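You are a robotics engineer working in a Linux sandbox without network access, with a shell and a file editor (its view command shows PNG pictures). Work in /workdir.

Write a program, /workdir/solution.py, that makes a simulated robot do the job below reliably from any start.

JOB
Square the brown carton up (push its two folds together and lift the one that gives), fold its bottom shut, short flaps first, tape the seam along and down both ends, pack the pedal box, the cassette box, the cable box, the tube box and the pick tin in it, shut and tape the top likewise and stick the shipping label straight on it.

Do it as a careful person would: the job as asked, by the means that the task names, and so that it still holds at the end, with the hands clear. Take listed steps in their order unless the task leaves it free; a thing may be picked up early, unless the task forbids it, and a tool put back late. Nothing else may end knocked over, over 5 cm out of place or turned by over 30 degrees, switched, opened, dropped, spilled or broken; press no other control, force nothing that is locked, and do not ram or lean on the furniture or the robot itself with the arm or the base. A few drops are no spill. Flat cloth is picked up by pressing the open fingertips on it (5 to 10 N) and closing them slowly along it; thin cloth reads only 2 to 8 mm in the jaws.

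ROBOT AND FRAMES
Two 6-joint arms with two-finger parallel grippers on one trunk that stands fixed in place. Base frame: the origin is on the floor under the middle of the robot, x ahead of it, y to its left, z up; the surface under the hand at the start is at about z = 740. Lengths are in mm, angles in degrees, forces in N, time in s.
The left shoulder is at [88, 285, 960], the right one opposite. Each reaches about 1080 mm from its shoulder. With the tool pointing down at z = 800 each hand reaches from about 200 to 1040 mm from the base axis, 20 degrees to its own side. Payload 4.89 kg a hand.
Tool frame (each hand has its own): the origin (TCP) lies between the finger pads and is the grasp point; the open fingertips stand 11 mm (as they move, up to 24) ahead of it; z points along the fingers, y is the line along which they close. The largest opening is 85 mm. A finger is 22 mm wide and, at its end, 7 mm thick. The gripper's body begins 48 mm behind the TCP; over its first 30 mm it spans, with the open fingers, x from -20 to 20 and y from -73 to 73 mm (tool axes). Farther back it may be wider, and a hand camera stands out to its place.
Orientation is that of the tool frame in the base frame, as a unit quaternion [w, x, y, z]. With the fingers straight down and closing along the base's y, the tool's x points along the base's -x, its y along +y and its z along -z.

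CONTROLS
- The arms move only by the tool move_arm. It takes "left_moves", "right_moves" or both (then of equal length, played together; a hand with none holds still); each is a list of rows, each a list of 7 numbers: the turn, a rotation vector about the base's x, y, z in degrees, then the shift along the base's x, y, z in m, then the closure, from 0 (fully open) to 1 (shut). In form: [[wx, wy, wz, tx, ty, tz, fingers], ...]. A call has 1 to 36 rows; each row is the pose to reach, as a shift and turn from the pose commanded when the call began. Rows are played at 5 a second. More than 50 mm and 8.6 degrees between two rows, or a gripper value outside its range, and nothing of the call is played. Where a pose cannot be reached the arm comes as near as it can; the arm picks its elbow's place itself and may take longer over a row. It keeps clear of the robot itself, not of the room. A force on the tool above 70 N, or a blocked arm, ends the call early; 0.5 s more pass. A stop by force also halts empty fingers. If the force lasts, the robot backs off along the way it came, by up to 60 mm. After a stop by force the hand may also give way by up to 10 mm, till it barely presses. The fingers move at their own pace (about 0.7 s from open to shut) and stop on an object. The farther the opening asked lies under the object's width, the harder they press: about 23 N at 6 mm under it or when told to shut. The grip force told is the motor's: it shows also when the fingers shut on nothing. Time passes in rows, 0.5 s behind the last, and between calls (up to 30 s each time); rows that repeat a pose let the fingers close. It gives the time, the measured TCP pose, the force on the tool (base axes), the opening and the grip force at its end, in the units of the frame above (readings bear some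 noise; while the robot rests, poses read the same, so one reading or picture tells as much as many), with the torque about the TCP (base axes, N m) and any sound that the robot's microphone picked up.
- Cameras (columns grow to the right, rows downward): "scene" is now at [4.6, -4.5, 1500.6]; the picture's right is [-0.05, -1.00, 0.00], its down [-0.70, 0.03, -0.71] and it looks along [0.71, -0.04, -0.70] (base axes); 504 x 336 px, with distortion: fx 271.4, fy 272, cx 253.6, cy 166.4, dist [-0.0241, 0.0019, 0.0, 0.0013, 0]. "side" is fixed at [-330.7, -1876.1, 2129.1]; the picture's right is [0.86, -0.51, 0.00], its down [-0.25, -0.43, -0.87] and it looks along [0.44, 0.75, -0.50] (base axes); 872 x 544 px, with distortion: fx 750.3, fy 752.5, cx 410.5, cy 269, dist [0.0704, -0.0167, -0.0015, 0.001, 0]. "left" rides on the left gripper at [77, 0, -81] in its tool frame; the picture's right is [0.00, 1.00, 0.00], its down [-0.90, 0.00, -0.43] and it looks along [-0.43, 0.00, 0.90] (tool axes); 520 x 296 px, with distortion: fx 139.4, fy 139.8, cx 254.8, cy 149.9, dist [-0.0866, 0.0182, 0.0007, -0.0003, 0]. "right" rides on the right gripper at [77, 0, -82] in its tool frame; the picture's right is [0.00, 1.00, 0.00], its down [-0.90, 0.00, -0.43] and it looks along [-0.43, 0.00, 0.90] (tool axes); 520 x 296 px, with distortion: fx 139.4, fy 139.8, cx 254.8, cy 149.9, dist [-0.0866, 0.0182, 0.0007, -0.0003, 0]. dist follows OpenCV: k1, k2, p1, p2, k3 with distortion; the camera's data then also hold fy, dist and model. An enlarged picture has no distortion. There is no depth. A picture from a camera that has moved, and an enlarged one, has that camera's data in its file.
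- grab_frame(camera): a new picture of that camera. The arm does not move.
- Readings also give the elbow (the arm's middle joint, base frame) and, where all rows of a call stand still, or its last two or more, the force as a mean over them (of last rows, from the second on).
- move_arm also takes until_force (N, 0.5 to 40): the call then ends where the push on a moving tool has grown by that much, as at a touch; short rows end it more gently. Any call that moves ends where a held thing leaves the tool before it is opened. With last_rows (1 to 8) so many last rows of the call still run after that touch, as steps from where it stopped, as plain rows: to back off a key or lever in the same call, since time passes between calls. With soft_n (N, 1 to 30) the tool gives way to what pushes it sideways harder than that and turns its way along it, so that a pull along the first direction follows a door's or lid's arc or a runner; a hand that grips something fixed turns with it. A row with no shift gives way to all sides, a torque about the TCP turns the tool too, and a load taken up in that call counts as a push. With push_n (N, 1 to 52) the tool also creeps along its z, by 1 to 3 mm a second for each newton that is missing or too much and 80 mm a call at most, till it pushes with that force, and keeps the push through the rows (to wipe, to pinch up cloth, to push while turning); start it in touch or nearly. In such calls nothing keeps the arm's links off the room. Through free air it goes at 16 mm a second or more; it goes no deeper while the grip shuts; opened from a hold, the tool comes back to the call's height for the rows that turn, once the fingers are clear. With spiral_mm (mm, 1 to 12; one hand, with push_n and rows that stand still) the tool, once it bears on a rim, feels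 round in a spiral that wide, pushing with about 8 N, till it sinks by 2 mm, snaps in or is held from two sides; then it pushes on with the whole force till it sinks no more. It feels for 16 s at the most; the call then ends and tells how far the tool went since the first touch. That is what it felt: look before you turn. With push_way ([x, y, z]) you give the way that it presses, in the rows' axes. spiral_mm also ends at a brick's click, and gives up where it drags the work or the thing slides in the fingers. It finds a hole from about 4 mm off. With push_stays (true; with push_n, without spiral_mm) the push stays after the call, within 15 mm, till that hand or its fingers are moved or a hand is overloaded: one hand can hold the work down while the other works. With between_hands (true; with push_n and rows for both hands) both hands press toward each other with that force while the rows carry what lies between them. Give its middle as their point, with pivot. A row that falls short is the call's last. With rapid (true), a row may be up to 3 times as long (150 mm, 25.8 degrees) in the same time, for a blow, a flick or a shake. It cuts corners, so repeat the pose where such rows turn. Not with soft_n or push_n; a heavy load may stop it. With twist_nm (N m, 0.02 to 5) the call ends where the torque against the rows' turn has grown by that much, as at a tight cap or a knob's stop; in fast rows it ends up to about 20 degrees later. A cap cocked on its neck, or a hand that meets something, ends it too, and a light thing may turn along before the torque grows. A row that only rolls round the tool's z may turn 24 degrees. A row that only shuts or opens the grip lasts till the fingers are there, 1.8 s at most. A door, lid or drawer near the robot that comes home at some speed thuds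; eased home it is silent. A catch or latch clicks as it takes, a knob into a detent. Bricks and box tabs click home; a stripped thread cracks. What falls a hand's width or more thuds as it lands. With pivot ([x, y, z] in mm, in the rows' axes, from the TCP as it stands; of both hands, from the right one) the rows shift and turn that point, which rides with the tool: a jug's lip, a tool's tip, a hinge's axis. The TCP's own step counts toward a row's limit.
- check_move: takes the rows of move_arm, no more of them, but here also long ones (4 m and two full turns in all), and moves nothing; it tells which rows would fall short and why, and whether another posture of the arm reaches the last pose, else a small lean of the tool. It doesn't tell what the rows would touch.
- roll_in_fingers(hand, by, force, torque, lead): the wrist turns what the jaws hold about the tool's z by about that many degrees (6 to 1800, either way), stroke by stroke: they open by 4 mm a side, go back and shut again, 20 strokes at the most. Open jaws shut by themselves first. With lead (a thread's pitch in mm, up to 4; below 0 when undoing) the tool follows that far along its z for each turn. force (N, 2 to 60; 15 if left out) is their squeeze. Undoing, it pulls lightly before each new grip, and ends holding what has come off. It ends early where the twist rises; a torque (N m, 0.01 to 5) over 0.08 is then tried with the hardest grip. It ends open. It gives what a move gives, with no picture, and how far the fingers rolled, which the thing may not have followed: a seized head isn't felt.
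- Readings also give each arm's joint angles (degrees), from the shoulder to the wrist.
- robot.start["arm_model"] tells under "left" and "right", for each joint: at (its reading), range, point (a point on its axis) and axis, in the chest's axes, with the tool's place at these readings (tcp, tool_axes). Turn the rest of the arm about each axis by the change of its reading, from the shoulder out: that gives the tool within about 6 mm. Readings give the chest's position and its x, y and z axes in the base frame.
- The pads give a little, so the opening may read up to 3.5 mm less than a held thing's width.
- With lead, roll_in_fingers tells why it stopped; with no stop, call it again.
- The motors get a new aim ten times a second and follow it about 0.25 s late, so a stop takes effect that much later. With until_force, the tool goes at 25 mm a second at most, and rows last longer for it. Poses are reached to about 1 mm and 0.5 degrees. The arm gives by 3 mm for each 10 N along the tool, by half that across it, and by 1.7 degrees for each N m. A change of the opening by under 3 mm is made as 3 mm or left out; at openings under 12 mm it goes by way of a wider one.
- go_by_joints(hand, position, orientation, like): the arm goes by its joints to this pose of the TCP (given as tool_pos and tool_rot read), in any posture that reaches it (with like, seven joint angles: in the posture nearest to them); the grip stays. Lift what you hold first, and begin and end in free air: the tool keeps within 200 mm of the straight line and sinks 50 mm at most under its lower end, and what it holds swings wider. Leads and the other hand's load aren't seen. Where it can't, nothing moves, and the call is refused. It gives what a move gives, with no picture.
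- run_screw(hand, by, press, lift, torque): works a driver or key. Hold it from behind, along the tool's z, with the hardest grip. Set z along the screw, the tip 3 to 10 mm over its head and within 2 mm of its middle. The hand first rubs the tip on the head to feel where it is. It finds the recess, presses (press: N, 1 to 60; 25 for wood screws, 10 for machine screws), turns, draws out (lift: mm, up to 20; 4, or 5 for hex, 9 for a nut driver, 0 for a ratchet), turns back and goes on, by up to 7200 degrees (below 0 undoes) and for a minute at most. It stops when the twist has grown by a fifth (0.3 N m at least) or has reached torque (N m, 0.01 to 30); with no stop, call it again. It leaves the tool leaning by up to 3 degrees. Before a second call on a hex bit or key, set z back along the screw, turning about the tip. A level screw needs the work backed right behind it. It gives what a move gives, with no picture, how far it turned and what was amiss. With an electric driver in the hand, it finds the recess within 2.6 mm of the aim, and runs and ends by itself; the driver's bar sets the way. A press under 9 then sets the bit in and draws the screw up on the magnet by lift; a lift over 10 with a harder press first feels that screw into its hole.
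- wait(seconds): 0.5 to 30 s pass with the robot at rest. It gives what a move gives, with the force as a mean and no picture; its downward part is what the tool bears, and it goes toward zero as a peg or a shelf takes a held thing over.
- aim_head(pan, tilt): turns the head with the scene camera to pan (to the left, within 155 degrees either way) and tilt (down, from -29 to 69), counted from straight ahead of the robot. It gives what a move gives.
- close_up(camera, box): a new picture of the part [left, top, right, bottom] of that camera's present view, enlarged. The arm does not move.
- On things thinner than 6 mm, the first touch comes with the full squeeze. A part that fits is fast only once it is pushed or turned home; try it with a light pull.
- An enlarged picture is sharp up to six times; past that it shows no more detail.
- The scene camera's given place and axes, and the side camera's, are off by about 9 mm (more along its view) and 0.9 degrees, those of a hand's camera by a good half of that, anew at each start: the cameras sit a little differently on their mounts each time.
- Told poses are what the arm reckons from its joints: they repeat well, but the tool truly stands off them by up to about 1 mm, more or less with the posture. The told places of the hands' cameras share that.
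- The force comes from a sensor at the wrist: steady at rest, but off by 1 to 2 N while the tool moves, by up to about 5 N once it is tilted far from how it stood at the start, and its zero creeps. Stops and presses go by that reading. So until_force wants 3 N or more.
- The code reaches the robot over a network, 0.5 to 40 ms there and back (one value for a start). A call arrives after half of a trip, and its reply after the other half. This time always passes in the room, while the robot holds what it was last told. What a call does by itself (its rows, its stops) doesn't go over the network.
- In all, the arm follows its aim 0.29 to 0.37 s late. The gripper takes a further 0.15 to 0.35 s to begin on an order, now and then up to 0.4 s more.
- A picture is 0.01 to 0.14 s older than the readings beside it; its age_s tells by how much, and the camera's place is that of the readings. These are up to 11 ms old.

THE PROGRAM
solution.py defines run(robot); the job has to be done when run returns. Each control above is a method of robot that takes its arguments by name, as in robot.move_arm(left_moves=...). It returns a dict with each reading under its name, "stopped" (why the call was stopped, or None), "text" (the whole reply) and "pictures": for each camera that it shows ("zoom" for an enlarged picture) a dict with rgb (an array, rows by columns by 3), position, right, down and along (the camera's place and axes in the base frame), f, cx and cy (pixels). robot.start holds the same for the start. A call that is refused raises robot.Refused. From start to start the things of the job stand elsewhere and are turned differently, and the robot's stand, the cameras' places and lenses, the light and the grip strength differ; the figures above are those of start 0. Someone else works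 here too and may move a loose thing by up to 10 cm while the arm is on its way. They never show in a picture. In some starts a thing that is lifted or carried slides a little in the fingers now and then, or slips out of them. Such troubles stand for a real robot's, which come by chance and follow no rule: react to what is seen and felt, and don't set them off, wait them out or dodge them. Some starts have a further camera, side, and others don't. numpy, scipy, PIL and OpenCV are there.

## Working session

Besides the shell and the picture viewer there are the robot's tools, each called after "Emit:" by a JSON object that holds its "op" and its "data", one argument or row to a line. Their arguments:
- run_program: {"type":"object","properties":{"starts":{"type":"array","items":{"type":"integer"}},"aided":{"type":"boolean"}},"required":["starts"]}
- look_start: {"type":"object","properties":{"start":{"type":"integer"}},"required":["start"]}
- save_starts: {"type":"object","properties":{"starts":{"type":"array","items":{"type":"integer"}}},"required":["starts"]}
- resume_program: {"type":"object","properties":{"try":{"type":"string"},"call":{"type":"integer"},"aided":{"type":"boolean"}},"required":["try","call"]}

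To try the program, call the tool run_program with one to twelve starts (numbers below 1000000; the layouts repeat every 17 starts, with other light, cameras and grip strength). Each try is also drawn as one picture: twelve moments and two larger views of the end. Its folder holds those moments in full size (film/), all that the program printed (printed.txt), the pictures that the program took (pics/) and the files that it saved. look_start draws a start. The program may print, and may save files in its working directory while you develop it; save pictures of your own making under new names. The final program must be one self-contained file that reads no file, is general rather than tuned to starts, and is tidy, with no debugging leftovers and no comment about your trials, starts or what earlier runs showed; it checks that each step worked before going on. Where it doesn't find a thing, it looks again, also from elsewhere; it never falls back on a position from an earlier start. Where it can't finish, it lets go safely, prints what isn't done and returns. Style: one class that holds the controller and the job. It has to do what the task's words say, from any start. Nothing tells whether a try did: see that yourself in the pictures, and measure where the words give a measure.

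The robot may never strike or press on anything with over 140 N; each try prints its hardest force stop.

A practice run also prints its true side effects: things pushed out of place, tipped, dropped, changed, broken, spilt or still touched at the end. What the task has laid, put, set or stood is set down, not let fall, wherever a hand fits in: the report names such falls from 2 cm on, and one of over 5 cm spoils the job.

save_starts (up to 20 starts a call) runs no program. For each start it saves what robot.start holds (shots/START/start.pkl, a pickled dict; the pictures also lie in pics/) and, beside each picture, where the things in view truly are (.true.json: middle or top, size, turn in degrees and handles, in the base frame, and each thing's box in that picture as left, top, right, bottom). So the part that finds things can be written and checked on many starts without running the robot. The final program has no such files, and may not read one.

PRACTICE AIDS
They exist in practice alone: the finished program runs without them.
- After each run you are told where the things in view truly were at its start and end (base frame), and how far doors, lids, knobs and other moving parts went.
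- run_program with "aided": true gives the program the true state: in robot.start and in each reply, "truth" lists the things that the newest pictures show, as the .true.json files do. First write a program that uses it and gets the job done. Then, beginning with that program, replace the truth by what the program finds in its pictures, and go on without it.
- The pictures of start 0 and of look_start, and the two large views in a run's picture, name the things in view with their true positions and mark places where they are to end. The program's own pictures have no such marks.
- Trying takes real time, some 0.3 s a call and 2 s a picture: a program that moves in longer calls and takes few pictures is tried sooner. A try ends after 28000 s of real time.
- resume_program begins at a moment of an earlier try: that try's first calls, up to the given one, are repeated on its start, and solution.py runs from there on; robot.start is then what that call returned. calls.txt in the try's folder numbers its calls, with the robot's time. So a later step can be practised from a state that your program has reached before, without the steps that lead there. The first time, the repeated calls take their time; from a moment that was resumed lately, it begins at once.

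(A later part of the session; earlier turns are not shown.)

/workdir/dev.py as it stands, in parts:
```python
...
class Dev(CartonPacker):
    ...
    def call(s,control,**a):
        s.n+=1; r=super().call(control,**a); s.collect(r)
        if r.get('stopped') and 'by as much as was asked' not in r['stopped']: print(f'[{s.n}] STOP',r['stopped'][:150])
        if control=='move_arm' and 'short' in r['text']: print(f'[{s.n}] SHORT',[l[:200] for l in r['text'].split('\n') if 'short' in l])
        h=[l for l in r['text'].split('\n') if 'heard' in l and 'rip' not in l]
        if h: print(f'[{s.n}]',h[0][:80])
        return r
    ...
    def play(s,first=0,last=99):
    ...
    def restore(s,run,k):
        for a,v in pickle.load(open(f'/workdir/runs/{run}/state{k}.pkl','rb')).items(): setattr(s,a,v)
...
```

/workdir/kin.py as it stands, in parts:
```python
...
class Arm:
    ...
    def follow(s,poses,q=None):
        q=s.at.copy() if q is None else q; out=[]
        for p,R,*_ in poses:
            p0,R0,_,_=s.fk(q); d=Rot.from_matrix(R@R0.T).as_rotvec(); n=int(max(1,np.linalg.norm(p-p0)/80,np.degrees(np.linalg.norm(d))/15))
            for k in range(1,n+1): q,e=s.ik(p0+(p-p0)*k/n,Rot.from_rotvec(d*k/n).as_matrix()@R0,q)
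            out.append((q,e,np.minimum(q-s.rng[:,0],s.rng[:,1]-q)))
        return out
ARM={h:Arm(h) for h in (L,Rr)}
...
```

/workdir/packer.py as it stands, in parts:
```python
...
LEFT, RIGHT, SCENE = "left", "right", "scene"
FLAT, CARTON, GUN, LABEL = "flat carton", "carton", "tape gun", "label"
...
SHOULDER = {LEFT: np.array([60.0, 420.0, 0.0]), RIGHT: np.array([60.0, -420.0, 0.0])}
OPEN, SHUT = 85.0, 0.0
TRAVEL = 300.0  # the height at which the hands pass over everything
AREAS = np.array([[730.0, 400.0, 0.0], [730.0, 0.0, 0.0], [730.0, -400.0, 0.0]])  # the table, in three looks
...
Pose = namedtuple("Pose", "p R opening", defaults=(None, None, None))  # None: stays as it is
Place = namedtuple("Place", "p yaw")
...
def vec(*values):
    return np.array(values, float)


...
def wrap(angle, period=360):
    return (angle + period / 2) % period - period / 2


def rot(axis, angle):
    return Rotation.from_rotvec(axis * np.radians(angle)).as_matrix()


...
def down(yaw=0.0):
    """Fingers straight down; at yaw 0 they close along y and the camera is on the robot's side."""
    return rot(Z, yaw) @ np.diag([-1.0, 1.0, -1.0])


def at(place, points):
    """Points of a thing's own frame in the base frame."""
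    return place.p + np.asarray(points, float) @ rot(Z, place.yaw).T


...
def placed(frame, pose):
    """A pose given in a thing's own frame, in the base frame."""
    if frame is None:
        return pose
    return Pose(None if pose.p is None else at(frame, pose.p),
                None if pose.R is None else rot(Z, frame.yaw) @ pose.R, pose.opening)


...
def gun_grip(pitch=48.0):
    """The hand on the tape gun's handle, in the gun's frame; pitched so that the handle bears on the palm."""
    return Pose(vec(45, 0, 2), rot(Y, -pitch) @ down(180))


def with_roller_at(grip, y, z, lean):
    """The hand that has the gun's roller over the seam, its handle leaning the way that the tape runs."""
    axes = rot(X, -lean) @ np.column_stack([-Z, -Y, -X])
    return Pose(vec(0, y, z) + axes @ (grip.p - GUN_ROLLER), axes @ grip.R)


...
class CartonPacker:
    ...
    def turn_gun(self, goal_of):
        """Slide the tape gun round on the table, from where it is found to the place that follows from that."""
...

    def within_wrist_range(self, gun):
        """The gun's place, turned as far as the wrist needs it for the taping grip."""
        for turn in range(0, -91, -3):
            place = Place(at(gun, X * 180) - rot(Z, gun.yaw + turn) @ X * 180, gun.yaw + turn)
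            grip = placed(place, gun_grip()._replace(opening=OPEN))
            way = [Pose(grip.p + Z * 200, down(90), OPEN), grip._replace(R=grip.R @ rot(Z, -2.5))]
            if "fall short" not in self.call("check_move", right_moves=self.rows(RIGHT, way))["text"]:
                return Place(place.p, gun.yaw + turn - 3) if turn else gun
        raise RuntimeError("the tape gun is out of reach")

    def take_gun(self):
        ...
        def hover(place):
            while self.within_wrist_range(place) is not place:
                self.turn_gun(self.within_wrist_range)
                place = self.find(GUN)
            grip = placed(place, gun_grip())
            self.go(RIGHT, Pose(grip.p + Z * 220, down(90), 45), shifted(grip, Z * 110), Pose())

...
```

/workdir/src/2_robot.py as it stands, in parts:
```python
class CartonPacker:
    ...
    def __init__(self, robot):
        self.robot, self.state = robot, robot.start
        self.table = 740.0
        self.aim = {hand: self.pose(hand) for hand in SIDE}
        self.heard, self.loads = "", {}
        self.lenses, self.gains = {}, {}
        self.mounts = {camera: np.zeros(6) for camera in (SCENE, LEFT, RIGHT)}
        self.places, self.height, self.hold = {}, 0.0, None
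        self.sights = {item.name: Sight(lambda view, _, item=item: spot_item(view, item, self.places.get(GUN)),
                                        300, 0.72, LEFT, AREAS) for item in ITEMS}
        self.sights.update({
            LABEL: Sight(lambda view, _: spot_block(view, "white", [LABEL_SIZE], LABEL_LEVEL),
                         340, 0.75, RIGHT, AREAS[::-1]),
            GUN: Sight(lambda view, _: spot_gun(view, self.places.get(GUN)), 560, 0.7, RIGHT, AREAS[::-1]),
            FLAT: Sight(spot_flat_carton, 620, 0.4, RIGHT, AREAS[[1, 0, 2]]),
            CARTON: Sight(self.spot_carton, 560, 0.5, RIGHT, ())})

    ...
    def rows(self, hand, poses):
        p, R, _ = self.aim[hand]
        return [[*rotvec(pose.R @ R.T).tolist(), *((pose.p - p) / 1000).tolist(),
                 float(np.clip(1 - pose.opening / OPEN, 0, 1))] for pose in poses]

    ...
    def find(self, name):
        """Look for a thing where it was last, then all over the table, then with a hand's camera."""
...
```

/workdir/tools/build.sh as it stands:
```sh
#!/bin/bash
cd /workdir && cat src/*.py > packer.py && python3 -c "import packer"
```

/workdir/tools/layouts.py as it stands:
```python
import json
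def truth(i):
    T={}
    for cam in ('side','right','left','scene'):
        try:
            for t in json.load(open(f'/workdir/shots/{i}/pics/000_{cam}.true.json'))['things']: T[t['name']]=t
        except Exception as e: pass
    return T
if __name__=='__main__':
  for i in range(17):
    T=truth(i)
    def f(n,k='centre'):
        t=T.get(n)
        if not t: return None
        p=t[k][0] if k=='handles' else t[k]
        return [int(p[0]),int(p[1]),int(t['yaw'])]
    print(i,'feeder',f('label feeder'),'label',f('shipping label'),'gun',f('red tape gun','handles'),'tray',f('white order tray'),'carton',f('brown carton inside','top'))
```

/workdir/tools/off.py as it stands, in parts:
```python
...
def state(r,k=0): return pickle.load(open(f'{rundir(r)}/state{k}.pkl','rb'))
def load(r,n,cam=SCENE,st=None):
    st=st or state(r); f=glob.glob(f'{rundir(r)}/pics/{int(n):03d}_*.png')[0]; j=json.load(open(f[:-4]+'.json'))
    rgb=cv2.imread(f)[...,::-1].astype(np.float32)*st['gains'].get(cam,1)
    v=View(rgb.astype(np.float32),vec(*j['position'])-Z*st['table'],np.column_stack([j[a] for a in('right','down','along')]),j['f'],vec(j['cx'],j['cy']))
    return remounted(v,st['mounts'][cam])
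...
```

View /workdir/runs/058_start0/film.png

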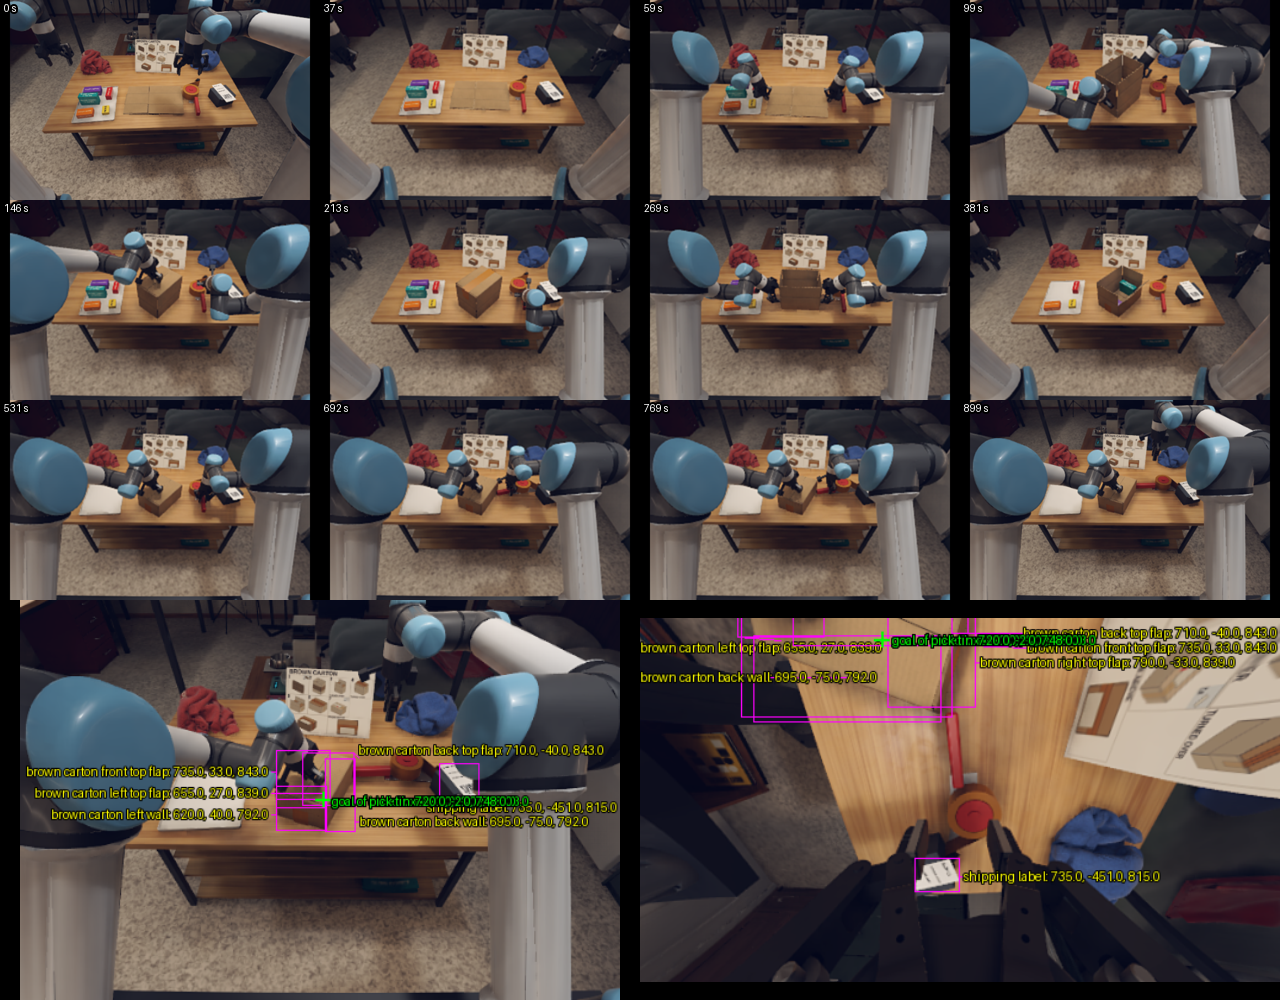

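```bash
cd /workdir && cat runs/058_start0/printed.txt | head -40; sed -n 300,335p runs/058_start0/calls.txt | cut -c1-200; cat tools/dry.py
```

```text
[22] t=327 pedal box [ 0.  -0.8 -0.8]
[35] STOP stopped in row 7 (left hand): the held thing left the tool; the commanded pose is now the measured one
[35] heard: thud
the cassette box slipped out of the fingers
[48] t=372 cassette box [-1.8  1.6  3.7]
[63] t=400 cable box [ 2.7 -1.5  6.1]
[78] t=425 tube box [ 0.8 -0.2  0.9]
[102] t=466 pick tin [ 0.6 -0.5 -0.6]
[106] t=475 DONE 5 pack the five things real 177 (wall 87.6)
[113] t=492 short flaps
[115] t=500 long1
[116] t=504 B presses
[117] t=511 long2
[121] t=518 held [ 0.9 -1.5 -7.4]
[123] t=523 held 5.5 [  2.9  -1.4 -14.6]
[124] t=523 DONE 6 fold the top shut real 233 (wall 87.6)
[143] t=538 MISS tape gun (665,-265,-10.2) 0.69
[159] t=557 MISS tape gun (665,-253,-16.5) 0.70
[322] t=683 MISS tape gun (765,-181,-75.0) 0.67
[340] t=702 MISS tape gun (768,-181,-75.6) 0.68
[358] t=720 MISS tape gun (771,-182,-76.2) 0.68
[376] t=739 MISS tape gun (774,-181,-76.9) 0.67
[394] t=758 MISS tape gun (778,-182,-77.9) 0.67
[405] t=774 MISS tape gun (780,-183,-78.6) 0.69
[414] t=777 MISS tape gun (780,-182,-78.6) 0.67
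[430] t=793 MISS tape gun (784,-183,-79.4) 0.69
[434] t=795 MISS tape gun (784,-182,-79.4) 0.67
[450] t=812 MISS tape gun (787,-181,-79.9) 0.69
[454] t=814 MISS tape gun (787,-181,-79.9) 0.66
[472] t=833 MISS tape gun (790,-182,-80.7) 0.66
[490] t=851 MISS tape gun (796,-182,-82.0) 0.65
[501] t=868 MISS tape gun (801,-183,-84.0) 0.68
[508] t=868 MISS tape gun (801,-182,-83.5) 0.68
[510] t=868 MISS tape gun (801,-182,-83.7) 0.69
[512] t=868 MISS tape gun (802,-183,-83.7) 0.68
[514] t=868 MISS tape gun (802,-182,-83.7) 0.69
[515] t=868 MISS tape gun
y: step()
         ~~~~^^
  File "/workdir/packer.py", line 1197, in tape
300 500.1 s move_arm
301 504.1 s move_arm
302 511.0 s move_arm
303 513.8 s move_arm
304 514.8 s move_arm
305 516.5 s move_arm
306 518.5 s move_arm
307 521.4 s move_arm
308 523.1 s move_arm
309 523.1 s close_up
310 523.2 s close_up
311 523.3 s check_move
312 523.3 s check_move
313 523.4 s close_up
314 527.5 s move_arm
315 527.5 s close_up
316 529.2 s move_arm
317 531.0 s move_arm
318 531.1 s check_move
319 531.1 s check_move
320 532.1 s move_arm
321 534.0 s move_arm
322 535.9 s move_arm
323 535.9 s close_up
324 535.9 s check_move
325 536.0 s check_move
326 536.0 s close_up
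327 537.9 s move_arm
328 537.9 s close_up
329 541.9 s move_arm
330 541.9 s close_up
331 545.0 s move_arm
332 547.6 s move_arm
333 549.6 s move_arm
334 549.6 s check_move
335 549.7 s check_move
import sys,io,contextlib,traceback; sys.path[:0]=['/workdir','/workdir/tools']
import kin, packer
from packer import *
from layouts import truth
np.set_printoptions(precision=0,suppress=True,linewidth=200)
class Fk(kin.Fake):
    stage=''
    def __init__(s): s.bad={}; super().__init__()
    def reply(s):
        r=super().reply(); r['text']='heard: snap'; return r
    def flag(s,k,v):
        k=(s.stage,k); s.bad[k]=min(s.bad.get(k,999),round(v))
    def trace(s,h,rows):
        p0,R0=s.pose[h]; q=s.q[h].copy(); out=[]; last=(p0,R0); A=kin.ARM[h]
        for r in rows:
            p=p0+vec(*r[3:6])*1000; R=turned(r[:3])@R0; q,e,m=A.follow([(p,R)],q)[0]; q[2]=max(q[2],3); out.append((q.copy(),e,m))
        return out,(p,R)
    def check_move(s,right_moves):
        o,_=s.trace(RIGHT,right_moves); return dict(text='fall short' if any(e>1 or m.min()<0 for q,e,m in o) else 'ok')
    def move_arm(s,**a):
        tr={}; fn=[f.name for f in traceback.extract_stack() if f.filename.endswith('packer.py') and f.name not in('move','go','call','<lambda>','grip','approach')]; s.stage='/'.join(fn[-2:])
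        for h in SIDE:
            rows=a.get(h+'_moves')
            if not rows: continue
            tr[h],s.pose[h]=s.trace(h,rows); n=len(rows); s.q[h]=tr[h][-1][0]; s.g[h]=max(rows[-1][6],0)
            for q,e,m in tr[h]:
                if e>1: s.flag(h[0]+' reach',-e)
                if m.min()<2.5: s.flag(f'{h[0]} j{m.argmin()+1}',m.min())
                if abs(q[4])<12 or abs(q[4])>168: s.flag(h[0]+' sing',min(abs(q[4]),180-abs(q[4])))
                low=kin.ARM[h].fk(q)[2][3:,2].min()
                if low<822: s.flag(h[0]+' low',low)
        for i in range(0,n,2):
            C=[kin.caps(h,tr[h][i][0] if h in tr else s.q[h]) for h in SIDE]
            big=min(kin.gap(C[0][:3],C[1])[0],kin.gap(C[0],C[1][:3])[0])
            if big<50: s.flag('armgap',big)
            g=kin.gap(*C)[0]
            if g<5: s.flag('gap',g)
        s.t+=n/5+.5; return s.reply()
    def aim_head(s,**a): return s.reply()
class Dry(CartonPacker):
    def __init__(s,i,work=None):
        super().__init__(Fk()); T=s.T=truth(i); s.work=work; s.i=i
        for it in ITEMS: t=T.get(it.name) or T['pedal box']; s.places[it.name]=Place(vec(*t['centre'])-Z*740,t['yaw'])
        t=T['brown carton inside']; s.places[FLAT]=Place(vec(*t['top'][:2],0)+rot(Z,t['yaw']+90)@vec(45,-75,0),wrap(t['yaw']+90))
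        t=T.get('red tape gun',dict(handles=[[705,-400,769]],yaw=0)); s.places[GUN]=Place(vec(*t['handles'][0])-Z*740,t['yaw'])
        t=T.get('shipping label',dict(centre=[800,-500,815],yaw=-90)); s.places[LABEL]=Place(vec(*t['centre'])-Z*740,wrap(t['yaw']+90,180))
    def find(s,n): return s.places[n]
    def glance(s,n,*a): return s.places[n]
    def bear(s,*a): return 0
    def experiment(s,*a): pass
    def survey(s): s.park(LEFT,RIGHT); s.gun_home=s.places[GUN]
    def is_square(s,f): return True
    def squeeze(s): return 9 if s.hold.gap<114 else 0
    def look(s,*a): return View(np.zeros((30,30,3),np.float32),vec(0,0,700),np.eye(3),100,vec(0,0))
    def pose(s,h):
        p=super().pose(h); return p._replace(opening=p.opening+8 if h==LEFT else 20)
    def map_table(s):
        gun,label=s.places[GUN],s.places[LABEL]; discs=[(at(gun,(x,0,0)),14) for x in range(-55,80,15)]+[(at(gun,GUN_HUB),55),(at(gun,GUN_ROLLER),20),(label.p,85)]
        v=View(np.zeros((1000,1000,3)),vec(730,0,10000),np.diag([1.,-1,-1]),10000,vec(500,500)); t=s.T.get('white order tray') or dict(centre=np.mean([s.places[i.name].p for i in ITEMS],0),yaw=s.places['pedal box'].yaw,size=[240,300,12])
        tall=silhouette(v,[at(s.places[it.name],block(it.size)) for it in ITEMS]); tray=silhouette(v,[at(Place(vec(*t['centre'][:2],0),t['yaw']),block(t['size']))])
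        return room_around(v,tall|tray,discs),room_around(v,tall,discs),[548,536,602,550,430,428,492,476,592,592,546,578,586,606,546,602,586][s.i]
    def plan_spots(s):
        g,w,cr=super().plan_spots(); room,tall,_=s.map_table(); rim=outline(126,184,10); f=s.places[FLAT]; route=sliding_route(f,g,cr); ends=np.array([Y,-Y])
        walls=np.vstack([at(Place(vec(*w,0),y),ends*114) for y in (0,25,50)])
        print(s.i,'flat',f.p[:2],round(f.yaw),'->',g.p[:2],g.yaw,'route',len(route),round(min(room(at(p,rim)).min() for p in route)),'folds',room(at(g,ends*184)),tall(at(g,ends*184)),'work',w,room(vec(*w,0)),round(tall(walls).min()),end=' ')
        return g,(w if s.work is None else s.work),cr
    def slide_flat_carton(s,goal,room):
        orig=s.move
        def mv(*a,**k):
            r=orig(*a,**k)
            if k.get('step')==15: s.places[FLAT]=sliding_route(s.places[FLAT],goal,room)[:8][-1]
            return r
        s.move=mv; super().slide_flat_carton(goal,room); del s.move
    def take_gun(s):
        g=super().take_gun(); s.branch=round(s.places[GUN].yaw-s.gun_home.yaw); return g
def dry(i,work=None):
    o=io.StringIO()
    with contextlib.redirect_stdout(o):
        d=Dry(i,work)
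        try:
            for name,step in d.steps(): step()
        except Exception: print(traceback.format_exc()[-400:])
        print('br',getattr(d,'branch',0),'t',round(d.robot.t),'\n    ','; '.join(f'{k[0]} {k[1]} {v}' for k,v in d.robot.bad.items()))
    return o.getvalue()
if __name__=='__main__':
    from multiprocessing import Pool
    for o in Pool(2).starmap(dry,eval(sys.argv[1])): print(o,end='')
```

```bash
cd /workdir && cat > solution.py <<'E'
import sys; sys.path.insert(0,'/workdir')
from dev import *
def run(robot):
    s=Dev(robot); s.restore('058_start0',6)
    print(s.state['right_joint angles'], s.state['left_joint angles'])
    gun=s.find(GUN); print(gun, s.gun_home)
    for turn in (0,-3,-6,-12):
        place = Place(at(gun, X * 180) - rot(Z, gun.yaw + turn) @ X * 180, gun.yaw + turn)
        grip = placed(place, gun_grip()._replace(opening=OPEN))
        way = [Pose(grip.p + Z * 200, down(90), OPEN), grip._replace(R=grip.R @ rot(Z, -2.5))]
        print(turn, s.call("check_move", right_moves=s.rows(RIGHT, way))["text"][:700])
    print(robot.start.keys())
E
python3 - <<'E'
import pickle
m=pickle.load(open('/workdir/shots/0/start.pkl','rb'))['arm_model']
print(m['right'])
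E
```

```text
{'at': [10.89, 13.46, 0.0, 87.33, 100.78, 90.0, 10.85], 'range': [[-170.0, 170.0], [-95.0, 112.0], [0.0, 0.0], [2.0, 164.0], [-66.0, 273.0], [-170.0, 170.0], [-175.0, 175.0]], 'point': [[60.0, -420.0, 0.0], [33.9, -284.5, 0.0], [33.9, -284.5, 0.0], [155.8, -394.4, 413.3], [534.0, -321.7, 339.9], [510.0, -197.0, 339.9], [608.1, -178.1, 239.9]], 'axis': [[0.0, 0.0, 1.0], [-0.1889, 0.982, 0.0], [0.0, 0.0, 0.0], [-0.1889, 0.982, 0.0], [0.1889, -0.982, 0.0], [-0.982, -0.1889, 0.0002], [-0.0002, -0.0001, -1.0]], 'slides': [False, False, False, False, False, False, False], 'tcp': [608.1, -178.1, 97.8], 'tool_axes': [[-1.0, -0.0007, 0.0002], [-0.0007, 1.0, -0.0001], [-0.0002, -0.0001, -1.0]]}
```

Emit:
{"op": "resume_program", "data": {
  "try": "058_start0",
  "call": 309
}}

```text
start 0: the program ran to its end; ended at 506 s after 5 calls; force stops 1, the hardest at 70 N; side effects: wj tapes was dropped, not set down; cassette box was let fall 19 cm into its place; picture: runs/059_start0/film.png
truly, at the start (base frame, mm): pedal box middle [830.0, 388.0, 764.0], turned -84.0 degrees; brown carton inside top [718.0, 59.0, 818.0], turned -93.0 degrees; cassette box middle [740.0, 383.0, 780.0], turned -89.0 degrees; cable box middle [645.0, 387.0, 759.0], turned -83.0 degrees; tube box middle [807.0, 275.0, 762.0], turned 1.0 degrees; pick tin middle [667.0, 273.0, 755.0], turned 7.0 degrees; shipping label middle [735.0, -451.0, 815.0], turned -74.0 degrees; brown carton right bottom flap middle [670.0, -124.0, 744.0], turned to -0.0 degrees (shut 90.0, open 0.0); brown carton back bottom flap middle [667.0, -89.0, 751.0], turned to 0.0 degrees (shut 90.0, open 0.0); red tape gun middle [756.0, -267.0, 769.0], turned -5.0 degrees; brown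 carton back wall middle [756.0, -93.0, 751.0], turned to 178.0 degrees (shut 90.0, open 0.0); white order tray middle [738.0, 343.0, 746.0], turned -87.0 degrees; brown carton back top flap middle [845.0, -97.0, 751.0], turned to 0.0 degrees (shut 90.0, open 0.0); brown carton front bottom flap middle [674.0, 61.0, 742.0], turned to 0.0 degrees (shut 90.0, open 0.0); label feeder middle [738.0, -451.0, 777.0], turned -74.0 degrees; brown carton left bottom flap middle [680.0, 96.0, 748.0], turned to 0.0 degrees (shut 90.0, open 0.0)
truly, at the end (base frame, mm): brown carton middle [739.0, 137.0, 792.0], turned -42.0 degrees; pedal box middle [644.0, 125.0, 767.0], turned 48.0 degrees; brown carton inside top [688.0, 80.0, 748.0], turned -42.0 degrees; cassette box middle [682.0, 88.0, 783.0], turned 48.0 degrees; cable box middle [645.0, 387.0, 759.0], turned -83.0 degrees; tube box middle [807.0, 275.0, 762.0], turned 1.0 degrees; pick tin middle [667.0, 273.0, 755.0], turned 7.0 degrees; shipping label middle [735.0, -451.0, 815.0], turned -74.0 degrees; brown carton right top flap middle [773.0, 3.0, 877.0], turned to 0.0 degrees (shut 90.0, open 0.0); brown carton back top flap middle [619.0, -5.0, 863.0], turned to -59.0 degrees (shut 90.0, open 0.0); brown carton front top flap middle [739.0, 137.0, 881.0], turned to 1.3 degrees (shut 90.0, open 0.0); brown carton left top flap middle [607.0, 153.0, 877.0], turned to -0.2 degrees (shut 90.0, open 0.0); brown carton back wall middle [641.0, 19.0, 792.0], turned to 92.4 degrees (shut 90.0, open 0.0); brown carton right wall middle [773.0, 3.0, 792.0], turned to 87.6 degrees (shut 90.0, open 0.0); brown carton right bottom flap middle [744.0, 28.0, 745.0], turned to 89.7 degrees (shut 90.0, open 0.0); brown carton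 left wall middle [607.0, 153.0, 792.0], turned to 87.6 degrees (shut 90.0, open 0.0)
truly, parts that move: brown carton right bottom flap turns from 90 (shut) to 0 (open) degrees: -0 at the start, -0 to 89.8 on the way, 89.7 at the end; brown carton back bottom flap turns from 90 (shut) to 0 (open) degrees: 0 at the start, 0 to 0 on the way, 0 at the end; brown carton back wall turns from 90 (shut) to 0 (open) degrees: 178 at the start, 92.4 to 178 on the way, 92.4 at the end; brown carton back top flap turns from 90 (shut) to 0 (open) degrees: 0 at the start, -110.9 to 1 on the way, -59 at the end; brown carton front bottom flap turns from 90 (shut) to 0 (open) degrees: 0 at the start, 0 to 90.1 on the way, 90 at the end; brown carton left bottom flap turns from 90 (shut) to 0 (open) degrees: 0 at the start, 0 to 0 on the way, 0 at the end; brown carton front top flap turns from 90 (shut) to 0 (open) degrees: 1.3 at the start, 0.1 to 1.4 on the way, 1.3 at the end; brown carton left top flap turns from 90 (shut) to 0 (open) degrees: 0 at the start, -7.1 to 0 on the way, -0.2 at the end
[-6.5, 0.9, 0.0, 101.3, 106.2, 110.0, -6.3] [9.6, 26.6, 0.0, 100.8, 167.9, 46.1, 33.9]
Place(p=array([ 664.3, -274.5,   29. ]), yaw=np.float64(-4.81610673267682)) Place(p=array([ 662.8, -274.6,   29. ]), yaw=np.float64(-5.015674846513744))
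0 every row is in reach
-3 every row is in reach
-6 every row is in reach
-12 every row is in reach
dict_keys(['stopped', 'text', 't', 'left_tool_pos', 'left_tool_rot', 'left_wrist_force', 'left_wrist_torque', 'left_grip_width', 'left_grip_force', 'left_joint angles', 'left_elbow', 'right_tool_pos', 'right_tool_rot', 'right_wrist_force', 'right_wrist_torque', 'right_grip_width', 'right_grip_force', 'right_joint angles', 'right_elbow', 'chest position', 'chest axes', 'head pan, tilt', 'stops so far', '3.35 times; it has an f, cx and cy of its own', 'pictures', 'arm_model'])
```

```bash
cd /workdir && python3 - <<'E'
import re
p='src/1_head.py'; s=open(p).read()
s=s.replace('''OPEN, SHUT = 85.0, 0.0
''','''WRIST_BACK, WRIST_ASIDE = 242.0, 134.0  # the wrist, from the TCP and from the arm's plane
OPEN, SHUT = 85.0, 0.0
''')
s=s.replace('''def with_roller_at(''','''def wrist_slack(gun):
    """How far the gun points to the right of the arm that takes it; near zero the wrist is at its stop."""
    grip = placed(gun, gun_grip())
    x, y, _ = grip.p - grip.R[:, 2] * WRIST_BACK - SHOULDER[RIGHT]
    return wrap(np.degrees(np.arctan2(y, x) - np.arcsin(WRIST_ASIDE / np.hypot(x, y))) - gun.yaw)


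def within_wrist_range(gun):
    """The gun's place, turned about its head as far as the wrist needs it."""
    places = (Place(at(gun, X * 180) - rot(Z, gun.yaw - turn) @ X * 180, gun.yaw - turn) for turn in range(180))
    return next(place for place in places if wrist_slack(place) > 14)


def with_roller_at(''')
open(p,'w').write(s)
p='src/3_job.py'; s=open(p).read()
a=s.index('    def within_wrist_range'); b=s.index('    def take_gun')
s=s[:a]+s[b:]
s=s.replace('''            while self.within_wrist_range(place) is not place:
                self.turn_gun(self.within_wrist_range)
                place = self.find(GUN)
''','''            if wrist_slack(place) < 10:
                self.turn_gun(within_wrist_range)
                place = self.find(GUN)
''')
open(p,'w').write(s)
p='src/2_robot.py'; s=open(p).read()
s=s.replace("560, 0.7, RIGHT","560, 0.6, RIGHT")
open(p,'w').write(s)
E
tools/build.sh; python3 - <<'E'
import sys; sys.path[:0]=['/workdir','/workdir/tools']
import kin
from packer import *
from layouts import truth
for i in range(17):
    t=truth(i).get('red tape gun')
    if not t: continue
    gun=Place(vec(*t['handles'][0])-Z*740,t['yaw']); out=[]
    for g in (gun,within_wrist_range(gun)):
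        gp=placed(g,gun_grip()); q=kin.ARM[RIGHT].follow([(gp.p+Z*960,down(90)),(gp.p+Z*740,gp.R)])[-1][0]
        out+=[round(g.yaw),round(wrist_slack(g),1),round(q[0]-g.yaw,1),round(q[5],1)]
    print(i,gun.p[:2],*out)
E
cat > solution.py <<'E'
import sys; sys.path.insert(0,'/workdir')
from dev import *
def run(robot):
    s=Dev(robot); s.play()
E
```

```text
0 [ 661. -276.] -5 7.7 7.7 -174.9 -9 14.2 14.2 -170.4
1 [ 660. -315.] 0 -3.6 -3.6 -182.4 -11 14.7 14.7 -170.0
2 [ 691. -228.] -11 20.3 20.3 -166.1 -11 20.3 20.3 -166.1
3 [ 652. -363.] 14 -27.8 -27.8 -199.5 -11 14.3 14.3 -170.3
4 [ 558. -410.] -1 -18.7 -18.7 -192.8 -19 15.2 15.3 -169.7
5 [ 554. -329.] -14 12.4 12.4 -171.7 -15 14.2 14.2 -170.4
6 [ 591. -336.] 7 -16.8 -16.8 -191.4 -11 15.5 15.5 -169.5
7 [ 574. -330.] -2 -4.0 -4.0 -182.7 -12 14.2 14.2 -170.4
8 [ 689. -370.] -8 0.4 0.4 -179.8 -17 15.1 15.1 -169.8
9 [ 691. -192.] -6 17.9 17.9 -167.8 -6 17.9 17.9 -167.8
10 [ 660. -260.] 1 1.9 1.9 -178.7 -7 15.1 15.1 -169.8
11 [ 699. -393.] 3 -16.1 -16.1 -190.9 -16 14.8 14.8 -170.0
12 [ 676. -304.] 6 -9.8 -9.9 -186.6 -9 14.8 14.8 -170.0
14 [ 628. -262.] 2 0.5 0.5 -179.6 -6 14.1 14.1 -170.5
15 [ 693. -275.] -6 8.9 8.9 -174.1 -10 15.3 15.3 -169.7
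16 [ 707. -317.] -9 7.9 7.9 -174.7 -13 14.3 14.3 -170.3
```

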